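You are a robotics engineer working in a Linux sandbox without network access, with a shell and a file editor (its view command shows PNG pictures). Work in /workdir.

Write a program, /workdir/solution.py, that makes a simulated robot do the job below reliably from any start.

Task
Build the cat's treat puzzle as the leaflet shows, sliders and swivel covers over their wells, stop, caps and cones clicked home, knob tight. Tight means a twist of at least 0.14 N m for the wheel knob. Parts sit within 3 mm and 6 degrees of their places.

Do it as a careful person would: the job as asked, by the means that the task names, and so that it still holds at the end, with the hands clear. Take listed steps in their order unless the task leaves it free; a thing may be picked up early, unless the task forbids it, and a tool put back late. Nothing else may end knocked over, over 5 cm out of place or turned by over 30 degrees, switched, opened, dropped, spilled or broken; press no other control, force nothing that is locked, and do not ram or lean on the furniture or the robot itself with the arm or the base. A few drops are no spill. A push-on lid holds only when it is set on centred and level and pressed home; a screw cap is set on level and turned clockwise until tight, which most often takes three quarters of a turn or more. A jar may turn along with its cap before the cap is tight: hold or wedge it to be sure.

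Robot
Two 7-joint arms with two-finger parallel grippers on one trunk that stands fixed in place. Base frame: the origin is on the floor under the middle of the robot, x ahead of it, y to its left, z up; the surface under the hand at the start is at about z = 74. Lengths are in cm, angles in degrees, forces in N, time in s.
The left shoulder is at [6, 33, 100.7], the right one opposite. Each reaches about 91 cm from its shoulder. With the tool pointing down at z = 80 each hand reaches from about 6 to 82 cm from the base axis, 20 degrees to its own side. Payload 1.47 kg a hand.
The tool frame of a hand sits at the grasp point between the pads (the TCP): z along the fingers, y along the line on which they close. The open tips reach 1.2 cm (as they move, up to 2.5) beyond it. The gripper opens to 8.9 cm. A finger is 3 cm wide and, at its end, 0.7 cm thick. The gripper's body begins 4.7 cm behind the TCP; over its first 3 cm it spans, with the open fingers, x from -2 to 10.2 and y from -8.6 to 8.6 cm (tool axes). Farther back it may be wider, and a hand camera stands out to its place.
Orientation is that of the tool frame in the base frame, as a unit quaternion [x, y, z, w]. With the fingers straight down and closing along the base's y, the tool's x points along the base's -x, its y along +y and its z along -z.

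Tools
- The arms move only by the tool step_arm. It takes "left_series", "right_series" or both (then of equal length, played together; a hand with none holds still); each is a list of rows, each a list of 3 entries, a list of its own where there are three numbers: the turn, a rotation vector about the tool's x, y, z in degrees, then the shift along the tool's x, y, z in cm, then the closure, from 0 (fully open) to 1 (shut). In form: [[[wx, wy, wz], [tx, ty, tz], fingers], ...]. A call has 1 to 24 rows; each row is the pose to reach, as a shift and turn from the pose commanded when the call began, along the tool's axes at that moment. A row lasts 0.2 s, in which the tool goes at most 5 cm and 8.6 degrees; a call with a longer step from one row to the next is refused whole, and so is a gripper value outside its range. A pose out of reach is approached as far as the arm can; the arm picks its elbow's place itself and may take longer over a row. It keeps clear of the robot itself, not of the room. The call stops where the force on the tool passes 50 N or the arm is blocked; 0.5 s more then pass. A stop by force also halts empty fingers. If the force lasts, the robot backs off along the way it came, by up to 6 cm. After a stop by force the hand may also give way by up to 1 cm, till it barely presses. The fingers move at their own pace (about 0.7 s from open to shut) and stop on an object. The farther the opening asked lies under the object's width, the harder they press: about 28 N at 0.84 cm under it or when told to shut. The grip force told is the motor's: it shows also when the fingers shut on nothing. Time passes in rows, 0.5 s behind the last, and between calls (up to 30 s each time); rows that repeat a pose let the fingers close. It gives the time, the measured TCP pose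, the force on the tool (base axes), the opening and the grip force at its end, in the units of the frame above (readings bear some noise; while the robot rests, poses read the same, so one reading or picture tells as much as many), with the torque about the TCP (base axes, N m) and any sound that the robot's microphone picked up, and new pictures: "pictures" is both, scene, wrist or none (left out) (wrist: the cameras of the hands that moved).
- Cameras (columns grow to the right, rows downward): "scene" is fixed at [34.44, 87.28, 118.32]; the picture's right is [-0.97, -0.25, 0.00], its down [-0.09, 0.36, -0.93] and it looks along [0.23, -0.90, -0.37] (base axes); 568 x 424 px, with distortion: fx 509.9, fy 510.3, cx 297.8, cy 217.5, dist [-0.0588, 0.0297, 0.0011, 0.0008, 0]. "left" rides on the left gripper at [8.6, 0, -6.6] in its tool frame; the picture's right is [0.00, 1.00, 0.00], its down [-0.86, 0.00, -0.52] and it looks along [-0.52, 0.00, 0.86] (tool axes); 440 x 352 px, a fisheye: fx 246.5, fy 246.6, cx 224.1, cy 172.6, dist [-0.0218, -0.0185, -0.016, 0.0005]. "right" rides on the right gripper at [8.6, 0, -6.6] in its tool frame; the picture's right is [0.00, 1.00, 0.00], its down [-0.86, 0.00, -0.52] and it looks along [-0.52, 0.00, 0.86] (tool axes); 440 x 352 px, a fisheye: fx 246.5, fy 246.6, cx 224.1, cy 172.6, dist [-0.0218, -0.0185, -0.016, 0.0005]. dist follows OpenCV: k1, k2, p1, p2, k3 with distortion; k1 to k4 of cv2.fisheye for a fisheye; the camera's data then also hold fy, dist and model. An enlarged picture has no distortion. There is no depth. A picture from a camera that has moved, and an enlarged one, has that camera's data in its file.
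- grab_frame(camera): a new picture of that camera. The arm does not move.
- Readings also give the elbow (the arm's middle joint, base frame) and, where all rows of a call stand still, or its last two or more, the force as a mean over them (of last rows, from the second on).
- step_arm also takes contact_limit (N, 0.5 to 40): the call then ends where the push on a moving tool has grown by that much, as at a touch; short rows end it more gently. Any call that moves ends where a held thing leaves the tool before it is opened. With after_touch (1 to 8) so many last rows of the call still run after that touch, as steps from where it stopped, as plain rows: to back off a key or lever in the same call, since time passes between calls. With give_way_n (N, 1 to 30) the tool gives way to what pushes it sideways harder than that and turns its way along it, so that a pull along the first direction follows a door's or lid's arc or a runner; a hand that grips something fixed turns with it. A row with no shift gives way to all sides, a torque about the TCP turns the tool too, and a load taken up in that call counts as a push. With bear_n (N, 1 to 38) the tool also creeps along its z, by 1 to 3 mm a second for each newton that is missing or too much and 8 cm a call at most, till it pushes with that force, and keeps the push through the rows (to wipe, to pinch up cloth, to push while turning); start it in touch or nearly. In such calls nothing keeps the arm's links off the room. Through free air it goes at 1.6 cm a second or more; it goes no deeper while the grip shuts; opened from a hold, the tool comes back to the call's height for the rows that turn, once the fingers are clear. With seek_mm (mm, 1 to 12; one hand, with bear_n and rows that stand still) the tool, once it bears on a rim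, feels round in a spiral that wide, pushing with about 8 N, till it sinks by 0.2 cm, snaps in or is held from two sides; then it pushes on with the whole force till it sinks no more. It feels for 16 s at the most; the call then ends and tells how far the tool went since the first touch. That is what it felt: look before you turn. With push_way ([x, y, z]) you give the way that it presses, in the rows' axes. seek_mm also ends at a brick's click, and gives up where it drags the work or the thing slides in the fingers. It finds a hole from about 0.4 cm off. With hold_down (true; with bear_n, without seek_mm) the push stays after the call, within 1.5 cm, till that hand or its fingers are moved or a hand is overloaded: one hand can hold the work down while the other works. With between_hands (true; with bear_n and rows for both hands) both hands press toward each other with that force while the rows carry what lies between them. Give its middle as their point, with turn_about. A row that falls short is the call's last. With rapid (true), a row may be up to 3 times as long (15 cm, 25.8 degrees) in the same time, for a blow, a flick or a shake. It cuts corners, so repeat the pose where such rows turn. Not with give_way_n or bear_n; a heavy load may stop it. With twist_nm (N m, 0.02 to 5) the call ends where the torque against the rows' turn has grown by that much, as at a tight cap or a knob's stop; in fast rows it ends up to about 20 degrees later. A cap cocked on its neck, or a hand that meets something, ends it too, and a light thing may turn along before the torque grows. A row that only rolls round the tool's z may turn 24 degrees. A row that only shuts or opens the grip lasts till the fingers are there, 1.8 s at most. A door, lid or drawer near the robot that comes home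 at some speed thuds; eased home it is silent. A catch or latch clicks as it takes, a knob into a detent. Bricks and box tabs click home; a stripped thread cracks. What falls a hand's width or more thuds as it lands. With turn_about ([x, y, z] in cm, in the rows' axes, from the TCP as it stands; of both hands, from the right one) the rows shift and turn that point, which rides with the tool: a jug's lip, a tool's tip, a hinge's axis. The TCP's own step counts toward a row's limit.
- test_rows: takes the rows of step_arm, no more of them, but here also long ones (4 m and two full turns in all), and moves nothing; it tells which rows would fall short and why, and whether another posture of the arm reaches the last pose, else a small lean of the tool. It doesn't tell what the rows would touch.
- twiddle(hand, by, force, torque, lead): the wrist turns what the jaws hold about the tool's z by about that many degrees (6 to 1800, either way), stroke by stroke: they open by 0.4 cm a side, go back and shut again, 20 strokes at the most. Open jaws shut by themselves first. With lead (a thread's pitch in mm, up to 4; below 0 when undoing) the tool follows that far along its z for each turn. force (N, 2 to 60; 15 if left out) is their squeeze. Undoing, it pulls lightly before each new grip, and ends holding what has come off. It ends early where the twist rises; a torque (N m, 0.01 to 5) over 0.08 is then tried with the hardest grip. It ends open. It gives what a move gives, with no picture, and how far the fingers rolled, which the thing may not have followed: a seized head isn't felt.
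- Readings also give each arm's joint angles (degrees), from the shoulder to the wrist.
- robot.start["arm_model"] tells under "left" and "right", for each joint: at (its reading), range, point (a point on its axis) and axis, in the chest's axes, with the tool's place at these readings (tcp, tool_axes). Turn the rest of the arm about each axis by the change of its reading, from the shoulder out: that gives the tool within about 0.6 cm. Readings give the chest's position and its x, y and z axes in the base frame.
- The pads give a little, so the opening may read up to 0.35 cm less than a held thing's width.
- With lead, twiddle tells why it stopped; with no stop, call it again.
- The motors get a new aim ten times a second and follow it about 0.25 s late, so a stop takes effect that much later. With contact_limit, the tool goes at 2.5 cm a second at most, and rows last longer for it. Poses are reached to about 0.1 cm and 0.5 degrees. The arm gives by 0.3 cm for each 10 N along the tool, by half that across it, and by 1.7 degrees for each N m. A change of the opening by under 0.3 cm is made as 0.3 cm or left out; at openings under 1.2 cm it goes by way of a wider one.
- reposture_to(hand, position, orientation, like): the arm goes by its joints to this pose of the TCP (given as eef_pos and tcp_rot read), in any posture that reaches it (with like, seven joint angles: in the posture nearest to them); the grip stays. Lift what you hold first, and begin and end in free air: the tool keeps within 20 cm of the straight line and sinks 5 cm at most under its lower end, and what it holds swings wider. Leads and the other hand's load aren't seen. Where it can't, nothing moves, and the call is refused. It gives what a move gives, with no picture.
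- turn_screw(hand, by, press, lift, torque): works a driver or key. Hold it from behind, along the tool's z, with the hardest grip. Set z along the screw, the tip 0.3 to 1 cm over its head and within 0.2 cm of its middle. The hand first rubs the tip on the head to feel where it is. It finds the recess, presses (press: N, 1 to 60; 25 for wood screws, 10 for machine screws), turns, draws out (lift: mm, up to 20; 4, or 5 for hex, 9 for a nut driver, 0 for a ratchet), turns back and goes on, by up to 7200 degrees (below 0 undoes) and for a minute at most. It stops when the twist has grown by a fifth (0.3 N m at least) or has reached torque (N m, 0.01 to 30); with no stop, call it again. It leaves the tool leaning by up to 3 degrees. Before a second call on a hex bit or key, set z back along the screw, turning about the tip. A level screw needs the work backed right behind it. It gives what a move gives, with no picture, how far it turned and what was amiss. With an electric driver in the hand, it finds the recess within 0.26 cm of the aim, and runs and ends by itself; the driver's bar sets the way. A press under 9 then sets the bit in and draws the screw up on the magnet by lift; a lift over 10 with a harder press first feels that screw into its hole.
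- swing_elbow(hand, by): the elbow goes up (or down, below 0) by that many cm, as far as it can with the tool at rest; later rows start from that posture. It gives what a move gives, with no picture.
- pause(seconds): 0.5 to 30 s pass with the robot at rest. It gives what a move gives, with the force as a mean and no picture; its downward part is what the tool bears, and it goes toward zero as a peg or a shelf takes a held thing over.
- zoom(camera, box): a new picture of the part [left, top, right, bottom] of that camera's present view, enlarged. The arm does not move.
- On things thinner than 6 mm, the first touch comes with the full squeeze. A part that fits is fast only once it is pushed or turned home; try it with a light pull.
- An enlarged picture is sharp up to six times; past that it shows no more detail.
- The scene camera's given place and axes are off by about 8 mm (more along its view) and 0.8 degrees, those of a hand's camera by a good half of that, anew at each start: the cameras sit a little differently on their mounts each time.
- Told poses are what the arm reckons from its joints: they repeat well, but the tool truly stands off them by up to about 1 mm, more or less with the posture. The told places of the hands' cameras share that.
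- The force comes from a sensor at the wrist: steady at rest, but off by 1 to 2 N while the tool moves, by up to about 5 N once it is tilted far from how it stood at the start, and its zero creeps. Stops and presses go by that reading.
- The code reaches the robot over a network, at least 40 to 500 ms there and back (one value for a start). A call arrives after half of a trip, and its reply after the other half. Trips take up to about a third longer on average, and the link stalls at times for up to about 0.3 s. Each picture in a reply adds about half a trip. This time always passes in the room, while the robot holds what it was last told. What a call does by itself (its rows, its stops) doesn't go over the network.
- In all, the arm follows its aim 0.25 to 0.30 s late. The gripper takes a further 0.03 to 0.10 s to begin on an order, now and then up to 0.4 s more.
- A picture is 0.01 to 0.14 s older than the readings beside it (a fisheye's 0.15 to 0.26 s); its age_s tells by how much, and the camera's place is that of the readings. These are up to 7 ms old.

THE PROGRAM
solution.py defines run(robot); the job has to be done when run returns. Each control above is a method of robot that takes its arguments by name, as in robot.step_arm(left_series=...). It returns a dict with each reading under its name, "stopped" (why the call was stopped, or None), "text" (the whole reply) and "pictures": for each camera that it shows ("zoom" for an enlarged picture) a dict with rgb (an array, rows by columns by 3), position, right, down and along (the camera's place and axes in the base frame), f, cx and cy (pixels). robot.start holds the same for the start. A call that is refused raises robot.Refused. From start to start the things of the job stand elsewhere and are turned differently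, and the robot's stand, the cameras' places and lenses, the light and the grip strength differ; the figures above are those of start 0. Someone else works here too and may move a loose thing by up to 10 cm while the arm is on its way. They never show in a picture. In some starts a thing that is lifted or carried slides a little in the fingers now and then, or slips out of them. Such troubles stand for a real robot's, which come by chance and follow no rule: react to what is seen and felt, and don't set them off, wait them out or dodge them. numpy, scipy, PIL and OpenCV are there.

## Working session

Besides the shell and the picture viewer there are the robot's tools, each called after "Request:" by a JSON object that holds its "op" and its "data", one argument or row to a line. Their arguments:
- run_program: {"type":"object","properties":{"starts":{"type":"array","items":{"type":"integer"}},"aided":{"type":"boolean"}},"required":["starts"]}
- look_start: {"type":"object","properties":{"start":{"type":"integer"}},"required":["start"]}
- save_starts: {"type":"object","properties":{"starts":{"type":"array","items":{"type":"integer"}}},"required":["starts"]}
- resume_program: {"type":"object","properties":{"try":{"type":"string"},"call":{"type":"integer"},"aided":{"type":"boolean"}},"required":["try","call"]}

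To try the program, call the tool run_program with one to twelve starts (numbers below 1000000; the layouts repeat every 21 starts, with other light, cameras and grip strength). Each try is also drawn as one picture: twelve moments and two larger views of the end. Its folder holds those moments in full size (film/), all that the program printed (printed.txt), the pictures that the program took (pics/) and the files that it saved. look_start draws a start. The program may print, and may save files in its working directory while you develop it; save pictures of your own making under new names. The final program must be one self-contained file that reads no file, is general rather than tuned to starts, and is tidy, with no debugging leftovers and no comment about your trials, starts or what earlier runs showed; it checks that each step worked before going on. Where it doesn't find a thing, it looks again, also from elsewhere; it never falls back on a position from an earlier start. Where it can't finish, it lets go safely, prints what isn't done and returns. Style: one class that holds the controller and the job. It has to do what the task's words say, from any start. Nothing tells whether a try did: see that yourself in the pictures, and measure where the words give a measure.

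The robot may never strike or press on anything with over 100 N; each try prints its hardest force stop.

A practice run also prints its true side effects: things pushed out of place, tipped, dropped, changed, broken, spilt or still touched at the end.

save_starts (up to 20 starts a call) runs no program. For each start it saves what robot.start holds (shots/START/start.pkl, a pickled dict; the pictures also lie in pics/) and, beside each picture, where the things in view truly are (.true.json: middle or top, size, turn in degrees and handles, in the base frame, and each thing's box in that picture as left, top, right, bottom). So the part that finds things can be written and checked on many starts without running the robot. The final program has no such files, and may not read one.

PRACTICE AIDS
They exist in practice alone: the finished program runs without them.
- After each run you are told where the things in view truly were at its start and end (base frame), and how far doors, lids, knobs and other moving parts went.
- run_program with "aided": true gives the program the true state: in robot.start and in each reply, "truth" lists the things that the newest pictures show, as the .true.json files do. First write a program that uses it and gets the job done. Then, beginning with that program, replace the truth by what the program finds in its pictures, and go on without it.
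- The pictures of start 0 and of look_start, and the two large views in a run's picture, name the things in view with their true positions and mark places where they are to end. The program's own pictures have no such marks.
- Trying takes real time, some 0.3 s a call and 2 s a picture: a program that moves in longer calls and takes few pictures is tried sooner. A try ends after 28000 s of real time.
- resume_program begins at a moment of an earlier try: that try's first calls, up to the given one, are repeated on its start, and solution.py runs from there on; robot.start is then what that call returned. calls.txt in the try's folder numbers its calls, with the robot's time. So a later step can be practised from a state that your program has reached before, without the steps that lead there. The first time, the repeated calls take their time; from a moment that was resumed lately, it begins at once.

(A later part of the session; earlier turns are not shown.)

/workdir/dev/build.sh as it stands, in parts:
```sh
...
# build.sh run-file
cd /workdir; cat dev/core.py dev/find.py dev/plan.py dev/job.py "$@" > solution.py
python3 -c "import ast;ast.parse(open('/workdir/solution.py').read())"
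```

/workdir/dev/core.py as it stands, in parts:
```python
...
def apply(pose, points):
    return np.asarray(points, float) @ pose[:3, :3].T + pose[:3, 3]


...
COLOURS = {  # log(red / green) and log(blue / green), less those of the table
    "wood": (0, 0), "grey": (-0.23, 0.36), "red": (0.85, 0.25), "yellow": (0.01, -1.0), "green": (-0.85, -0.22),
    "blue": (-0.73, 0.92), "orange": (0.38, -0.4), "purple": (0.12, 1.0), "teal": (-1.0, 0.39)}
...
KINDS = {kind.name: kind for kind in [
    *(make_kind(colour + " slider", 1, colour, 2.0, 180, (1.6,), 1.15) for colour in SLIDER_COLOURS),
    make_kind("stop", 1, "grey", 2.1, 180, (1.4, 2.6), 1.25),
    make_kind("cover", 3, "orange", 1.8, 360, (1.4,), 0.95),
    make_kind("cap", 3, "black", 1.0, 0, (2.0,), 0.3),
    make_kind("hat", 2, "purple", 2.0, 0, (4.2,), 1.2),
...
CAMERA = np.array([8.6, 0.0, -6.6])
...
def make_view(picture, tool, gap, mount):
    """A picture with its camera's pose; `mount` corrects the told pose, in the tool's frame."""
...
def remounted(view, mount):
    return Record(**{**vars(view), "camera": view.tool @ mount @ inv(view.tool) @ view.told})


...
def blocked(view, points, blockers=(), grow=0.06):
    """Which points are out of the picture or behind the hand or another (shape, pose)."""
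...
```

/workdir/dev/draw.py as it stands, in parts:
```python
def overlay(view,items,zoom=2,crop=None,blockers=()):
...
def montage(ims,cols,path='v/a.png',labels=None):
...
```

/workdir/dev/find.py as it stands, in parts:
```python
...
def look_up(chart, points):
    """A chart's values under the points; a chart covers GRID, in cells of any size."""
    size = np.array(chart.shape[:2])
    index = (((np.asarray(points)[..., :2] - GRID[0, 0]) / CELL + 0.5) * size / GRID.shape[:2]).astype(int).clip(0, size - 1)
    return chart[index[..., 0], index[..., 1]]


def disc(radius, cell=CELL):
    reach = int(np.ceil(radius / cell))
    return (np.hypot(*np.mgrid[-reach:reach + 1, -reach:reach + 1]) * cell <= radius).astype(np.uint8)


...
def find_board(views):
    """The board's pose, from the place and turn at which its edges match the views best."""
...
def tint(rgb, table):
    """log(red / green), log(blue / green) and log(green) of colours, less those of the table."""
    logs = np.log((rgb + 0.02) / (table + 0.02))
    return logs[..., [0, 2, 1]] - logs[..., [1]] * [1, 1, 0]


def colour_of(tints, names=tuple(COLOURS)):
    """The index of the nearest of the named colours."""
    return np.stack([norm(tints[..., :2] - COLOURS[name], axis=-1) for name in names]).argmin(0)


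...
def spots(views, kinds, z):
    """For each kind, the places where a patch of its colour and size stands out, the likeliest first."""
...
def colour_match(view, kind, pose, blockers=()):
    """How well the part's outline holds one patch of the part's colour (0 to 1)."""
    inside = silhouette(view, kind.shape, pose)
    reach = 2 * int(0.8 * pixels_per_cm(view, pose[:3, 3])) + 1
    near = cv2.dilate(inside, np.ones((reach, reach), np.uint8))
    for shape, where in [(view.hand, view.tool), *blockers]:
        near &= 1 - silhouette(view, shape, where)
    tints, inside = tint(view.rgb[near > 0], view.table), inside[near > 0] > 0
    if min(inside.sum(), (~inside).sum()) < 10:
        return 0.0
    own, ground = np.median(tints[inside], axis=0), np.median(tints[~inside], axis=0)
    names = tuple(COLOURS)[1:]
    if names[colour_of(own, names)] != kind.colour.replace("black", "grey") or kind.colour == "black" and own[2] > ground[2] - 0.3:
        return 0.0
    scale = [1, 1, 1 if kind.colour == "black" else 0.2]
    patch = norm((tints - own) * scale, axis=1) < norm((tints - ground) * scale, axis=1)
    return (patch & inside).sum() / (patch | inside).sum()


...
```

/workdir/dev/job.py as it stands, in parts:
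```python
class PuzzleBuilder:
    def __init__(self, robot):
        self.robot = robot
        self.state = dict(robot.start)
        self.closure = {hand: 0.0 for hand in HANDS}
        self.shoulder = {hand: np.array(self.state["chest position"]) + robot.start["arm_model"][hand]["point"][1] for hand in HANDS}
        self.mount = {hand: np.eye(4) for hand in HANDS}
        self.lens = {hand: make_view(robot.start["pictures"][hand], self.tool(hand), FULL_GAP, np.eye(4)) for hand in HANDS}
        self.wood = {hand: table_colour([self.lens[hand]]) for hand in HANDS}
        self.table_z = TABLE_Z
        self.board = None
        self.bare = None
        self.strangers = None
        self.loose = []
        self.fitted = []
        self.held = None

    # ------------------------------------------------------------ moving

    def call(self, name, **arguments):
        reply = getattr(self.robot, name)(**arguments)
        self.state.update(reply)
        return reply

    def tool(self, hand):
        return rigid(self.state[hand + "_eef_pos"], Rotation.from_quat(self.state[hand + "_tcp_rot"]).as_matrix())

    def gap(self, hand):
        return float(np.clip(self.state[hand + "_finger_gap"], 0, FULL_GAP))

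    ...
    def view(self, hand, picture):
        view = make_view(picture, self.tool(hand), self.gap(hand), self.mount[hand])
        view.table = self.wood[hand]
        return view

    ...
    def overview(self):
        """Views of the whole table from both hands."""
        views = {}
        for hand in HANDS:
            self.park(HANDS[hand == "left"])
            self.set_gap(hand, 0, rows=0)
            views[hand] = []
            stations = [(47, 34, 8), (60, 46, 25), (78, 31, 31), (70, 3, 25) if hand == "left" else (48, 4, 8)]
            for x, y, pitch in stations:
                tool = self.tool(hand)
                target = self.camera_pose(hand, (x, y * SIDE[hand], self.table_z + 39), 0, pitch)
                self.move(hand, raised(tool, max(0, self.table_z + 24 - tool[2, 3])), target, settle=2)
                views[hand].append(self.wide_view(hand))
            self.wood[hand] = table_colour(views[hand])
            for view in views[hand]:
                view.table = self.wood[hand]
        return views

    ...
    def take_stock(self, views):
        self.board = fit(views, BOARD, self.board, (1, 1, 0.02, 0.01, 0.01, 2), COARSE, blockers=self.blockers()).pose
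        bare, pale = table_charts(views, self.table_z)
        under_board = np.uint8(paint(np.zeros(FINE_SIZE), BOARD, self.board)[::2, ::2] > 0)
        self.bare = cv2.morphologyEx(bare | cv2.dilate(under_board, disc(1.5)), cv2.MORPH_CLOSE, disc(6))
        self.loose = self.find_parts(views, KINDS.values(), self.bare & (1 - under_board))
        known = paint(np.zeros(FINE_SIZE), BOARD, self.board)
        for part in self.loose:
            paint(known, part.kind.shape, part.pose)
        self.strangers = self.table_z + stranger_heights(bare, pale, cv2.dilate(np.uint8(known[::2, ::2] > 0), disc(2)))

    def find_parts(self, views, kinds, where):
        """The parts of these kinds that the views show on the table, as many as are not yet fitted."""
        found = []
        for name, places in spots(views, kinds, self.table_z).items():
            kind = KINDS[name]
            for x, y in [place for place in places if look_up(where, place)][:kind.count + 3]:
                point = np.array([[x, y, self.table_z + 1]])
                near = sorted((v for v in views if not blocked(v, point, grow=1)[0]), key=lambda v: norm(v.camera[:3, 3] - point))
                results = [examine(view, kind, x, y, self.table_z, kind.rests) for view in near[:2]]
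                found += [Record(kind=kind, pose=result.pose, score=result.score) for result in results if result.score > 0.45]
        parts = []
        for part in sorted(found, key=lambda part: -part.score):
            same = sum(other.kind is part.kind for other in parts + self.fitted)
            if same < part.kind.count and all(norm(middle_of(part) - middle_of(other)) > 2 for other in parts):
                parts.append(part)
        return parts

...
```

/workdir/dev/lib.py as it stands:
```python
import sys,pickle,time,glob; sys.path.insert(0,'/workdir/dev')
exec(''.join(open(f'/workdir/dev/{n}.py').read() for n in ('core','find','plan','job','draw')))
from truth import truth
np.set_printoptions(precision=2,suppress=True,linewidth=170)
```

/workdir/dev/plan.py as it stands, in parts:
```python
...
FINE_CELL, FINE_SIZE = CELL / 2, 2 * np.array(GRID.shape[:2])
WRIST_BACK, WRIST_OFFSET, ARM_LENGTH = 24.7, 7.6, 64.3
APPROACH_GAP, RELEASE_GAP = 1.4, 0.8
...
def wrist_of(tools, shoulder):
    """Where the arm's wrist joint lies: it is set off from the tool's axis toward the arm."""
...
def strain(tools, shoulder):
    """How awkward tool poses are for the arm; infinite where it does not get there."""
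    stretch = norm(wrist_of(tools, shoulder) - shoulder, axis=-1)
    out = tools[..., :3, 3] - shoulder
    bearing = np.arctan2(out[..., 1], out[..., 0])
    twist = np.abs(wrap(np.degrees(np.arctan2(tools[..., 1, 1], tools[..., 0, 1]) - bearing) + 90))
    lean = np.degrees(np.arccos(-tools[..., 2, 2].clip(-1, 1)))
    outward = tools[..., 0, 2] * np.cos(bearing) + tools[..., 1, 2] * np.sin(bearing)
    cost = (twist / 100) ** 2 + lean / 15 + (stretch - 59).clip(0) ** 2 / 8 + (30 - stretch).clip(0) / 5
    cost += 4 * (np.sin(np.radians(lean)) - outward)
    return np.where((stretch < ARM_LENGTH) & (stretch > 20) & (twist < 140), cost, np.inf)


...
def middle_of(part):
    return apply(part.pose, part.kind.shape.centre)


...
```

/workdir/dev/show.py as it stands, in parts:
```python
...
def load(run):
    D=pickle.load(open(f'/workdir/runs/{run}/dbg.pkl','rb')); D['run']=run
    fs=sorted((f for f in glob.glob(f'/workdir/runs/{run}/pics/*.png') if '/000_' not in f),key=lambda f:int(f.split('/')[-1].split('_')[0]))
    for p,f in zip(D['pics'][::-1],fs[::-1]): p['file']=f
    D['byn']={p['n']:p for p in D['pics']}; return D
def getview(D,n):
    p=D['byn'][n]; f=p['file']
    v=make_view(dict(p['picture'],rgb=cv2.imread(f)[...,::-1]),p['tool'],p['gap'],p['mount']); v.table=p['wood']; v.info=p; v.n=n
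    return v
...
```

View /workdir/runs/008_start0/film.png

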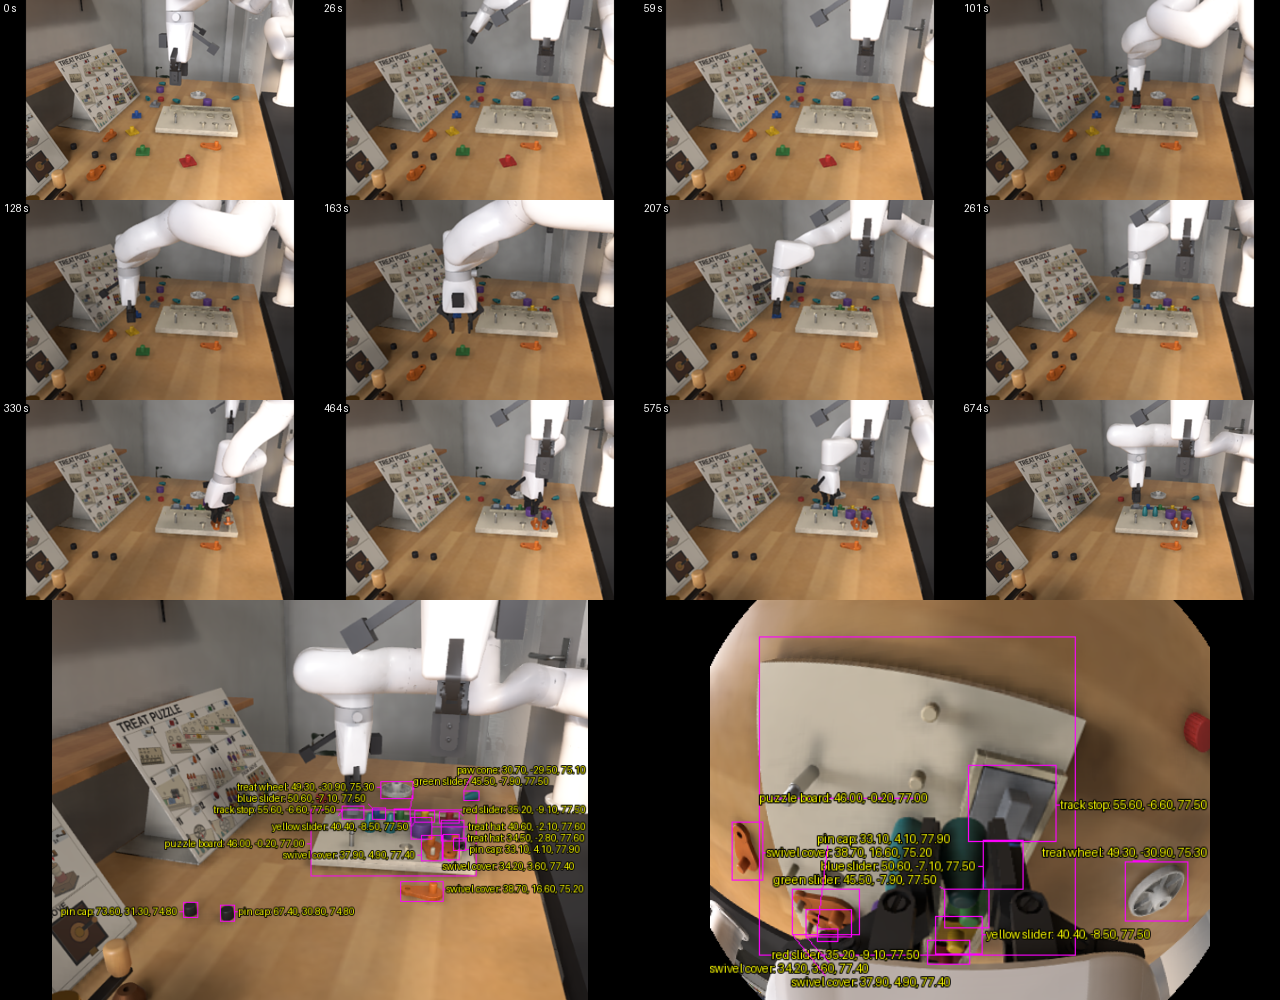

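```bash
cd /workdir && sed -n '/== hat #398/,/== cone #425/p;/== stop/,/== cover #270/p' runs/008_start0/log.txt | cut -c1-120; cat > dev/t7.py <<'EOF'
exec(open('dev/show.py').read().split("if __name__")[0])
D=load('008_start0')
v=getview(D,87); t=tint(v.rgb[200:240,200:240],v.table).reshape(-1,3); print(np.median(t,0),np.median(v.rgb[200:240,200:240].reshape(-1,3),0),v.table)
b=PuzzleBuilder(Record(start=pickle.load(open('shots/0/start.pkl','rb')))); W=[]
for p in D['pics'][:8]:
    v=remounted(getview(D,p['n']),D['mount'][p['hand']]); v.table=[q for q in D['pics'] if q['hand']==p['hand']][-1]['wood']; W.append(v)
b.board=find_board(W); b.take_stock(W)
print([(p.kind.name,middle_of(p)[:2].round(0)) for p in b.loose if p.kind.name=='cone'])
print(spots(W,[KINDS['cone']],74)['cone'][:8], look_up(b.bare,np.array([[31,-29.]])))
print([blocked(v,np.array([[30.7,-29.5,75]]),grow=1)[0] for v in W])
ims=[overlay(v,[],1) for v in W]+[np.dstack([b.bare[::-1,::-1]*255]*3).astype(np.uint8),overlay(getview(D,87),[],.8)]
montage(ims,3)
EOF
python3 dev/t7.py
```

```text
== stop #207 t=233
 inspect #209 right [67.38 -13.04 75.31] moved [0.04 -0.12 0.01] score 0.88
#211 r step {'contact_limit': 6} t=240 [67.36 -13.08 77.77] F [0.4 -0.4 0.0] Tz 0.01 gap 2.79 |  | 
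 picked right final pitch 0 cost 0.7 gap 1.41 [3 48 21 79 -18 57 -65]
 held #215 [-0.10 0.03 0.07][0.7 -0.3 -0.2]
 board #216 [-0.02 -0.05 -0.01][0.0 0.0 0.1] z 76.20
 held #218 [0.05 -0.01 0.02][0.1 -0.0 0.1]
 board #219 [0.02 0.01 -0.01][-0.0 -0.0 -0.0] z 76.19
 held #221 [-0.01 -0.00 -0.02][-0.0 0.1 0.0]
 board #222 [-0.03 0.01 0.02][0.0 0.0 -0.0] z 76.21
 held #224 [-0.01 -0.03 0.00][-0.0 -0.2 0.0]
 board #225 [0.02 0.01 -0.01][0.0 0.0 0.0] z 76.20
 held #227 [0.01 0.03 -0.01][0.0 -0.0 0.0]
 board #228 [-0.01 -0.03 0.01][0.0 0.0 0.0] z 76.21
#229 r step {'contact_limit': 6} t=256 [55.63 -6.53 80.14] F [0.1 -0.2 0.8] Tz 0.00 gap 1.41 | stopped in row 9 (right h
 lowered: left 0.11 [21 30 8 105 -6 45 26]
#235 r step {'contact_limit': 4} t=264 [55.59 -6.59 81.37] F [0.1 -0.4 0.4] Tz -0.01 gap 0.00 | stopped in row 9 (right 
#236 r step {'contact_limit': 40} t=269 [55.56 -6.59 81.26] F [-14.7 -8.6 31.0] Tz 0.04 gap 0.00 |  | heard: snap
 board #240 [0.02 0.05 -0.02][0.0 0.0 -0.1] z 76.18
 CHECK stop [0.11 -0.03 0.11][-0.1 0.1 -0.1] share 0.79
== cover #240 t=272
 inspect #244 left [69.18 38.55 75.19] moved [0.18 -0.10 0.01] score 0.70
#246 l step {'contact_limit': 6} t=285 [69.26 40.37 77.47] F [-0.1 -0.2 -0.1] Tz 0.01 gap 2.85 |  | 
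 picked left final pitch -0 cost 1.6 gap 1.41 [-7 44 0 83 -0 53 68]
 held #251 [-0.12 0.00 0.03][0.3 -0.4 -1.4]
 board #252 [-0.04 0.01 0.06][0.0 -0.1 0.1] z 76.24
 held #254 [-0.03 0.02 0.02][0.2 -0.4 -0.1]
 board #255 [-0.00 0.00 0.01][0.0 -0.0 0.0] z 76.25
 held #257 [-0.01 0.03 0.02][0.1 -0.1 -0.0]
 board #258 [-0.02 0.00 0.01][-0.0 0.0 0.0] z 76.26
 held #260 [-0.04 -0.02 0.03][0.1 0.4 0.1]
 board #261 [0.02 0.01 -0.03][0.0 0.0 0.0] z 76.23
 held #263 [0.02 -0.01 0.01][0.2 0.4 -0.0]
 board #264 [-0.01 -0.01 0.00][0.0 -0.0 -0.0] z 76.23
#265 l step {'contact_limit': 6} t=303 [33.41 2.44 80.99] F [0.2 -0.3 -0.4] Tz 0.00 gap 1.41 | stopped in row 10 (left h
 lowered: left 1.21 [8 6 40 140 -6 36 -47]
 board #270 [0.03 0.02 0.03][-0.1 -0.0 0.1] z 76.26
 CHECK cover [0.04 0.00 0.08][-0.1 0.0 0.8] share 0.20
== cover #270 t=307
== hat #398 t=451
 inspect #400 right [70.52 -32.71 75.49] moved [-0.06 -0.12 0.10] score 0.92
#402 r step {'contact_limit': 6} t=458 [70.57 -32.68 77.65] F [0.2 0.2 -0.5] Tz -0.01 gap 5.64 |  | 
 picked right final pitch 0 cost 0.0 gap 4.20 [-4 45 5 80 -5 54 4]
 held #406 [0.03 0.05 0.04][0.0 0.3 0.1]
 board #407 [0.02 -0.02 0.03][0.0 0.0 0.1] z 76.22
 held #409 [-0.04 -0.02 -0.02][-0.0 0.1 0.4]
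 board #410 [-0.02 -0.01 0.00][-0.0 0.0 0.0] z 76.22
 held #412 [0.00 -0.02 -0.01][0.1 0.1 0.1]
 board #413 [-0.03 0.00 -0.01][0.0 0.0 -0.0] z 76.21
 held #415 [0.02 0.04 0.01][0.0 -0.1 -0.1]
 board #416 [0.01 0.01 0.01][-0.0 -0.0 0.0] z 76.22
 held #418 [-0.01 -0.03 0.00][0.0 0.0 0.0]
 board #419 [0.01 -0.00 -0.01][-0.0 -0.0 -0.0] z 76.21
#420 r step {'contact_limit': 6} t=473 [40.66 -2.11 79.82] F [0.7 -0.3 3.2] Tz -0.01 gap 4.20 |  | 
 lowered: left 0.02 [19 16 23 129 -10 36 12]
 board #425 [0.03 0.02 0.01][0.0 -0.1 -0.0] z 76.22
 CHECK hat [0.05 -0.06 -0.07][-0.2 -0.1 1.1] share 1.00
== cone #425 t=477
[-0.02 -1.18  0.35] [0.81 0.62 0.11] [0.57 0.43 0.28]
[('cone', array([ 73., -44.])), ('cone', array([ 74., -20.])), ('cone', array([ 59., -19.]))]
[[ 58.4 -19.2]
 [ 72.4 -44. ]
 [ 73.2 -19.2]
 [ 30.4 -29.6]] [1]
[np.True_, np.True_, np.True_, np.False_, np.True_, np.True_, np.True_, np.True_]
```

View /workdir/v/a.png

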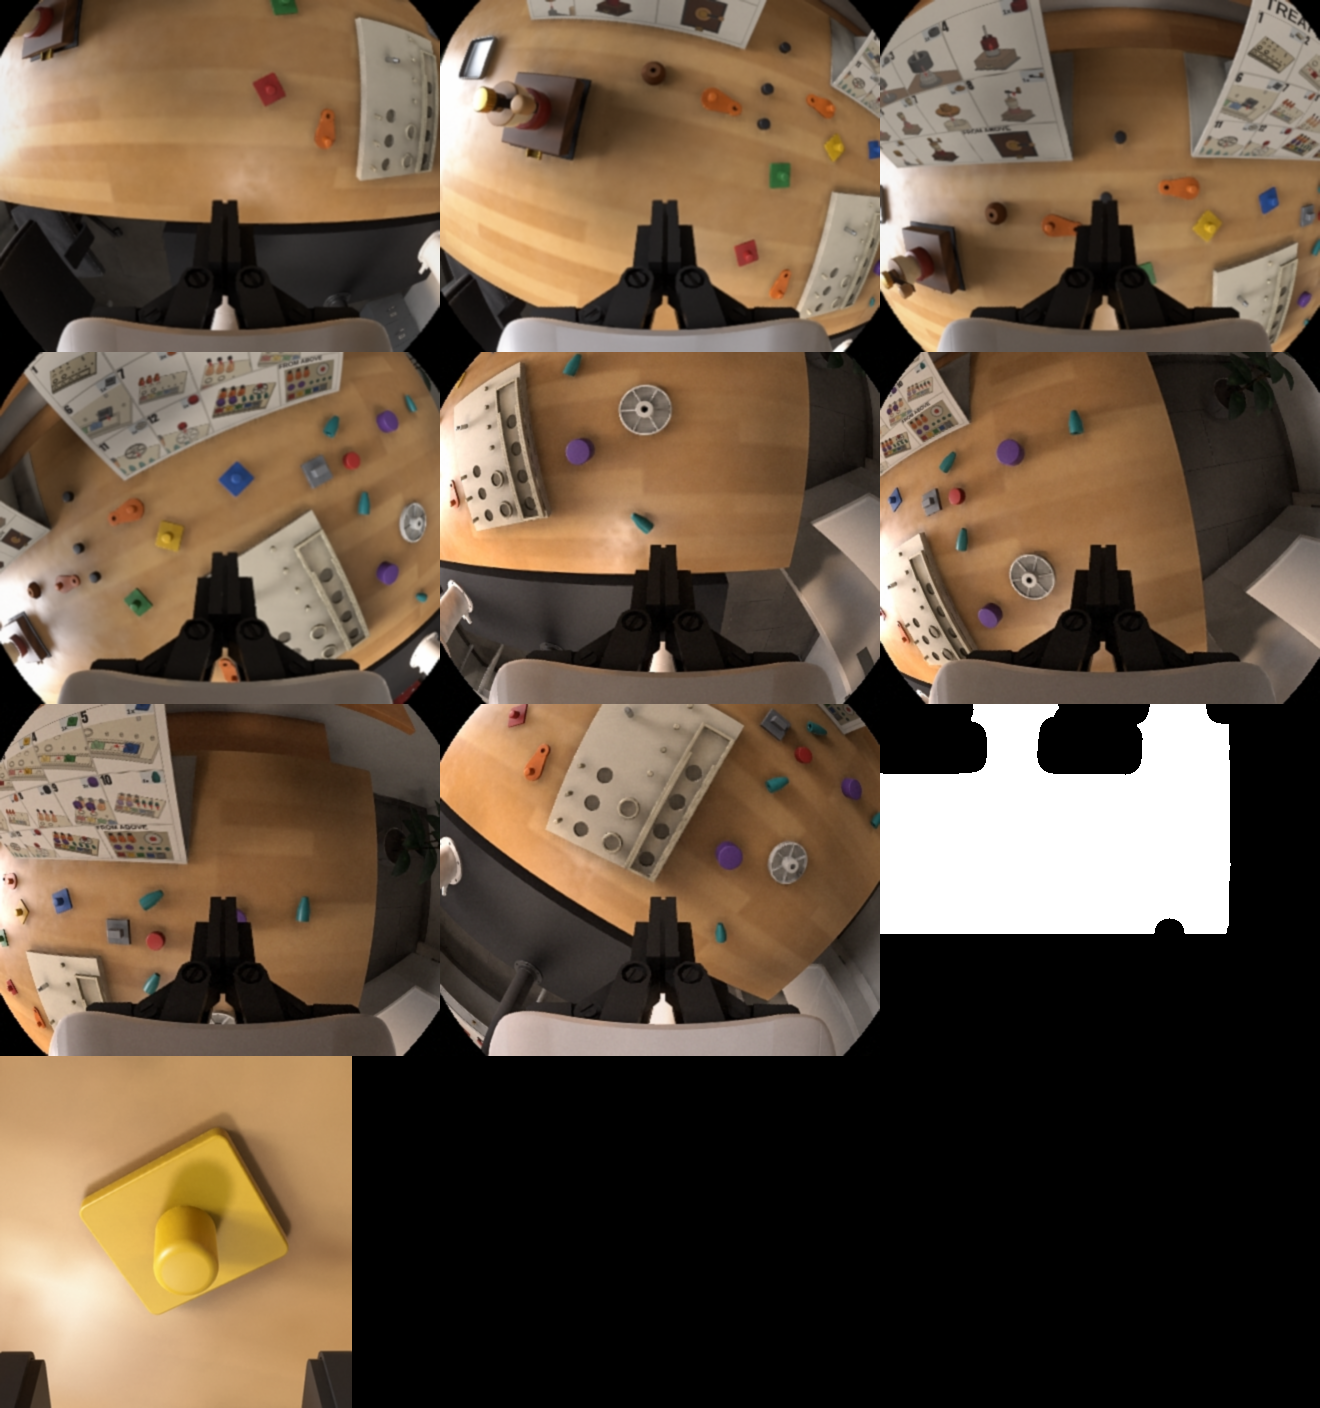

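```bash
cd /workdir && sed -n '/== red/,/== stop/p' runs/008_start0/log.txt | grep -v "^ held" | sed -e "s/stopped in row/row/" -e "s/'contact_limit'/cl/" | cut -c1-110 | awk '/lowered/{p=1} /CHECK/{print;p=0} p' ; tail -n 4 runs/008_start0/calls.txt | cut -c1-300; head -12 runs/008_start0/log.txt | cut -c1-250
```

```text
 lowered: left 0.07 [12 49 37 83 -32 58 63]
#65 l step {cl: 6} t=111 [51.75 -7.10 79.85] F [-0.2 -0.5 2.8] Tz -0.01 gap 1.59 | row 10 (left hand): the for
 board #68 [-0.03 0.08 0.00][-0.0 0.0 -0.1] z 76.21
 board #71 [0.04 -0.00 0.01][0.0 -0.0 -0.1] z 76.21
 board #74 [-0.02 0.02 -0.00][-0.0 0.0 0.0] z 76.21
 board #77 [0.02 -0.01 -0.00][-0.0 -0.0 -0.0] z 76.21
 board #80 [-0.02 -0.04 0.01][0.0 0.0 -0.0] z 76.22
 board #85 [0.06 0.04 -0.03][-0.1 0.0 0.1] z 76.19
 CHECK red slider [0.04 -0.04 0.01][0.1 0.0 -0.1] share 0.38
 lowered: left -0.03 [9 52 42 82 -36 60 34]
#108 l step {cl: 6} t=147 [53.13 -6.90 79.88] F [-0.4 0.5 2.9] Tz 0.02 gap 1.59 | row 7 (left hand): the force
 board #111 [0.01 -0.01 -0.00][-0.0 0.0 0.0] z 76.25
 board #114 [-0.01 0.01 -0.02][0.0 -0.0 -0.0] z 76.23
 board #117 [-0.01 0.00 0.01][0.0 -0.0 0.0] z 76.24
 board #120 [-0.04 0.02 -0.01][-0.0 0.0 -0.1] z 76.23
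 board #123 [0.01 -0.02 0.01][0.0 -0.0 -0.0] z 76.24
 board #128 [0.03 0.05 -0.01][0.1 0.0 0.1] z 76.23
 CHECK yellow slider [-0.07 -0.05 -0.01][0.2 0.1 -0.0] share 0.65
 lowered: left 0.06 [12 49 36 83 -32 59 63]
#145 l step {cl: 6} t=180 [54.13 -6.77 79.94] F [0.4 0.1 2.4] Tz -0.01 gap 1.59 | row 5 (left hand): the force
 board #148 [-0.03 -0.03 0.01][-0.1 0.0 0.2] z 76.22
 board #151 [-0.00 -0.00 -0.01][0.0 0.0 -0.1] z 76.21
 board #154 [0.01 0.01 -0.00][0.0 0.0 0.0] z 76.21
 board #157 [-0.02 -0.01 -0.03][-0.0 -0.0 -0.0] z 76.18
 board #162 [0.01 0.07 0.02][-0.0 -0.0 -0.0] z 76.20
 CHECK green slider [0.05 -0.08 0.03][-0.2 0.1 0.2] share 0.74
 lowered: left 0.13 [17 25 12 117 -19 29 37]
#187 r step {cl: 6} t=222 [51.84 -7.07 80.16] F [-0.1 -0.4 0.5] Tz 0.01 gap 1.59 | row 10 (right hand): the fo
 board #190 [0.02 -0.01 -0.01][-0.0 -0.0 0.1] z 76.21
 board #193 [0.01 0.01 0.00][0.0 0.0 0.0] z 76.21
 board #196 [0.01 0.00 -0.00][-0.0 -0.0 -0.0] z 76.20
 board #199 [0.01 -0.02 -0.01][0.0 0.0 0.0] z 76.19
 board #202 [0.00 -0.01 0.01][0.0 0.0 -0.0] z 76.20
 board #207 [0.01 0.07 0.01][-0.1 -0.0 -0.2] z 76.22
 CHECK blue slider [-0.01 0.03 0.04][0.0 0.2 0.2] share 0.73
556 668.8 s step_arm
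557 670.4 s step_arm
558 671.5 s step_arm
559 673.6 s step_arm
#21 r step {'contact_limit': 3} t=36 [51.28 -21.58 76.44] F [0.1 -0.3 0.4] Tz 0.00 gap 0.00 | stopped in row 10 (right hand): the force on the tool changed by as much as was asked; the commanded pose now  | stopped in row 10 (right hand): the force o
calib right z 74.01 [-0.05 0.14 -0.83][0.3 -0.3 -0.2] [46.07 -0.16 76.21]
#33 l step {'contact_limit': 3} t=64 [51.56 24.03 76.44] F [-0.1 -0.1 0.5] Tz -0.01 gap 0.00 | stopped in row 10 (left hand): the force on the tool changed by as much as was asked; the commanded pose now l | stopped in row 10 (left hand): the force o
calib left z 74.01 [0.28 0.14 -0.60][0.4 -0.5 0.4] [46.10 -0.19 76.21]
stock 19 whe(49,-31)0.97 hat(44,-20)0.94 kno(67,-20)0.90 hat(71,-33)0.90 sto(67,-13)0.90 cov(69,39)0.85 blu(72,0)0.83 gre(60,25)0.82 cov(75,19)0.82 cov(39,17)0.82 yel(68,14)0.81 con(73,-44)0.81 con(74,-20)0.80 con(59,-19)0.79 red(45,27)0.79 cap(83,29
== red slider #42 t=80
 inspect #44 left [44.58 27.18 75.32] moved [-0.13 0.06 0.03] score 0.96
#46 l step {'contact_limit': 6} t=94 [44.64 27.16 77.65] F [-0.2 0.2 -0.5] Tz 0.00 gap 2.97 |  | 
 picked left final pitch -0 cost 0.8 gap 1.59 [-57 10 64 145 -18 32 -37]
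 held #50 [0.06 0.06 -0.04][0.2 0.2 0.5]
 board #51 [-0.06 -0.10 -0.02][0.0 0.0 -0.1] z 76.21
 held #53 [-0.01 -0.05 0.03][0.0 -0.1 -0.3]
```

```bash
cd /workdir && python3 - <<'EOF'
import re
def sub(path, old, new, count=1):
    s=open(path).read()
    assert old in s, (path, old[:60])
    open(path,'w').write(s.replace(old,new,count))
F='dev/find.py'
sub(F,'''def colour_of(tints, names=tuple(COLOURS)):
    """The index of the nearest of the named colours."""
    return np.stack([norm(tints[..., :2] - COLOURS[name], axis=-1) for name in names]).argmin(0)
''','''def colour_of(tints):
    """The index of the nearest of the named colours."""
    return np.stack([norm(tints[..., :2] - colour, axis=-1) for colour in COLOURS.values()]).argmin(0)


def has_colour(own, ground, name):
    """Whether a tint is the named colour; glare and shade may have changed its strength, but not its hue."""
    seen, wanted = (complex(*np.subtract(colour, COLOURS["grey"])) for colour in (own[:2], COLOURS.get(name, (0, 0))))
    if name in ("grey", "black"):
        return abs(seen) < 0.4 and (name == "grey" or own[2] < ground[2] - 0.3)
    return abs(seen / wanted) > 0.35 and abs(np.angle(seen / wanted, deg=True)) < 28
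''')
sub(F,'''    names = tuple(COLOURS)[1:]
    if names[colour_of(own, names)] != kind.colour.replace("black", "grey") or kind.colour == "black" and own[2] > ground[2] - 0.3:
        return 0.0
''','''    if not has_colour(own, ground, kind.colour):
        return 0.0
''')
P='dev/plan.py'
sub(P,'''    stretch = norm(wrist_of(tools, shoulder) - shoulder, axis=-1)
''','''    reach = wrist_of(tools, shoulder) - shoulder
    stretch = norm(reach, axis=-1)
    at_wrist = np.arccos(((stretch ** 2 + FOREARM ** 2 - UPPER_ARM ** 2) / (2 * stretch * FOREARM)).clip(-1, 1))
    forearm = np.degrees(np.arcsin(reach[..., 2] / stretch) - at_wrist) + 77
''')
sub(P,'''    cost += 4 * (np.sin(np.radians(lean)) - outward)
''','''    bend = forearm - np.degrees(np.arctan2(outward, -tools[..., 2, 2]))
    cost += ((28 - bend).clip(0) / 10) ** 2 + (bend - 85).clip(0) / 10 + np.sin(np.radians(lean)) - outward
''')
sub(P,'WRIST_BACK, WRIST_OFFSET, ARM_LENGTH = 24.7, 7.6, 64.3','WRIST_BACK, WRIST_OFFSET, UPPER_ARM, FOREARM, ARM_LENGTH = 24.7, 7.6, 29.8, 35.1, 64.3')
J='dev/job.py'
sub(J,'''        self.held = None

    # ------------------------------------------------------------ moving

    def call(self, name, **arguments):
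        reply = getattr(self.robot, name)(**arguments)
        self.state.update(reply)
        return reply
''','''        self.held = None
        self.clicked = False

    # ------------------------------------------------------------ moving

    def call(self, name, **arguments):
        reply = getattr(self.robot, name)(**arguments)
        self.state.update(reply)
        self.clicked |= any("snap" in line or "click" in line for line in reply["text"].splitlines() if "heard" in line)
        return reply

    def force(self, hand):
        return np.array(self.state[hand + "_contact_force"])
''')
sub(J,'''        view = make_view(picture, self.tool(hand), self.gap(hand), self.mount[hand])
''','''        tool = self.tool(hand)
        view = make_view({**picture, "position": apply(tool, CAMERA)}, tool, self.gap(hand), self.mount[hand])
''')
sub(J,'''        self.bare = cv2.morphologyEx(bare | cv2.dilate(under_board, disc(1.5)), cv2.MORPH_CLOSE, disc(6))
''','''        padded = np.pad(bare | cv2.dilate(under_board, disc(1.5)), 20)
        self.bare = cv2.morphologyEx(padded, cv2.MORPH_CLOSE, disc(6))[20:-20, 20:-20]
''')
sub(J,'blocked(v, point, grow=1)','blocked(v, point, grow=0.3)')
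EOF
python3 dev/t6.py
```

```text
44 red slider share 0.96 score 0.96 [44.58 27.18 75.32] 121.3 0.2s
87 yellow slider share 0.99 score 0.98 [68.09 13.72 75.36] 49.5 0.2s
244 cover share 0.97 score 0.97 [68.94 38.56 75.18] 172.1 0.3s
272 cover share 0.97 score 0.96 [74.86 19.22 75.31] -4.0 0.2s
301 cover share 0.97 score 0.93 [38.65 16.57 75.23] -89.6 0.2s
308 cap share 0.98 score 0.81 [83.14 28.8  74.77] -0.9 0.1s
341 cap share 0.94 score 0.89 [67.42 30.66 74.81] -1.1 0.1s
346 cap share 0.96 score 0.94 [73.64 31.24 74.86] -0.8 0.1s
427 cone share 1.00 score 0.98 [ 72.87 -44.36  75.23] 86.2 0.2s
451 cone share 1.00 score 0.94 [ 52.04 -16.04  76.05] 0.2 0.2s
209 stop share 0.96 score 0.98 [ 67.38 -13.04  75.32] 93.0 0.2s
373 hat share 0.99 score 0.98 [ 43.52 -20.21  75.37] -0.1 0.1s
19 6.9s hat0.95 con0.94 hat0.93 kno0.91 con0.91 con0.91 whe0.89 cov0.89 con0.89 cov0.88 red0.88 sto0.88 gre0.88 cov0.88 blu0.84 yel0.83 cap0.78 cap0.72 cap0.70
   others sto(61,-23)0.57 sto(61,-24)0.55 sto(87,-15)0.52 sto(87,-13)0.57 sto(27,-23)0.36 cov(76,59)0.56 cov(76,60)0.65 cov(103,-26)0.40 cov(76,24)0.47 cov(75,26)0.51 cap(38,-51)0.42 cap(39,-51)0.41 cap(60,71)0.47 whe(35,-11)0.35 whe(88,-14)0.38 whe(89,-14)0.55 kno(69,34)0.67 kno(68,34)0.64
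19 6.7s hat0.95 whe0.92 hat0.91 con0.91 con0.91 con0.90 con0.89 cov0.89 sto0.89 kno0.87 cov0.86 cov0.84 red0.83 yel0.82 gre0.81 blu0.80 cap0.73 cap0.72 cap0.65
   others red(70,71)0.38 red(71,71)0.49 sto(86,-37)0.54 sto(86,-37)0.51 sto(68,66)0.56 sto(66,68)0.59 sto(45,-33)0.40 sto(46,-33)0.47 cov(81,49)0.57 cov(81,49)0.60 cov(55,12)0.47 cov(56,12)0.49 cap(98,-61)0.46 whe(75,-29)0.33 whe(66,66)0.37 whe(68,65)0.37 kno(53,4)0.58 kno(53,5)0.47 kno(70,70)0.45 kno(68,72)0.50
19 5.6s hat0.95 hat0.94 kno0.92 sto0.92 con0.91 con0.91 con0.91 whe0.90 red0.89 con0.88 cov0.87 cov0.87 yel0.83 blu0.82 cov0.79 gre0.77 cap0.70 cap0.69 cap0.69
   others sto(66,-17)0.59 sto(68,-19)0.43 sto(82,58)0.53 sto(82,59)0.35 cov(71,69)0.61 cov(71,69)0.64 cap(18,74)0.45 whe(48,-11)0.33 kno(57,44)0.59 kno(57,44)0.50
19 6.3s whe0.97 hat0.96 con0.93 hat0.92 sto0.91 kno0.90 blu0.90 cov0.89 con0.88 con0.88 gre0.87 yel0.87 con0.86 cov0.86 cov0.85 red0.84 cap0.81 cap0.75 cap0.75
   others red(66,-21)0.56 red(60,71)0.49 sto(51,-30)0.53 sto(51,-29)0.59 sto(102,-53)0.46 cov(71,49)0.63 cov(71,49)0.58 cov(101,-33)0.35 cov(101,-38)0.35 cap(55,62)0.47 whe(69,-15)0.36 whe(74,36)0.36 kno(44,27)0.60 kno(45,27)0.55 kno(59,70)0.56 kno(57,71)0.63
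```

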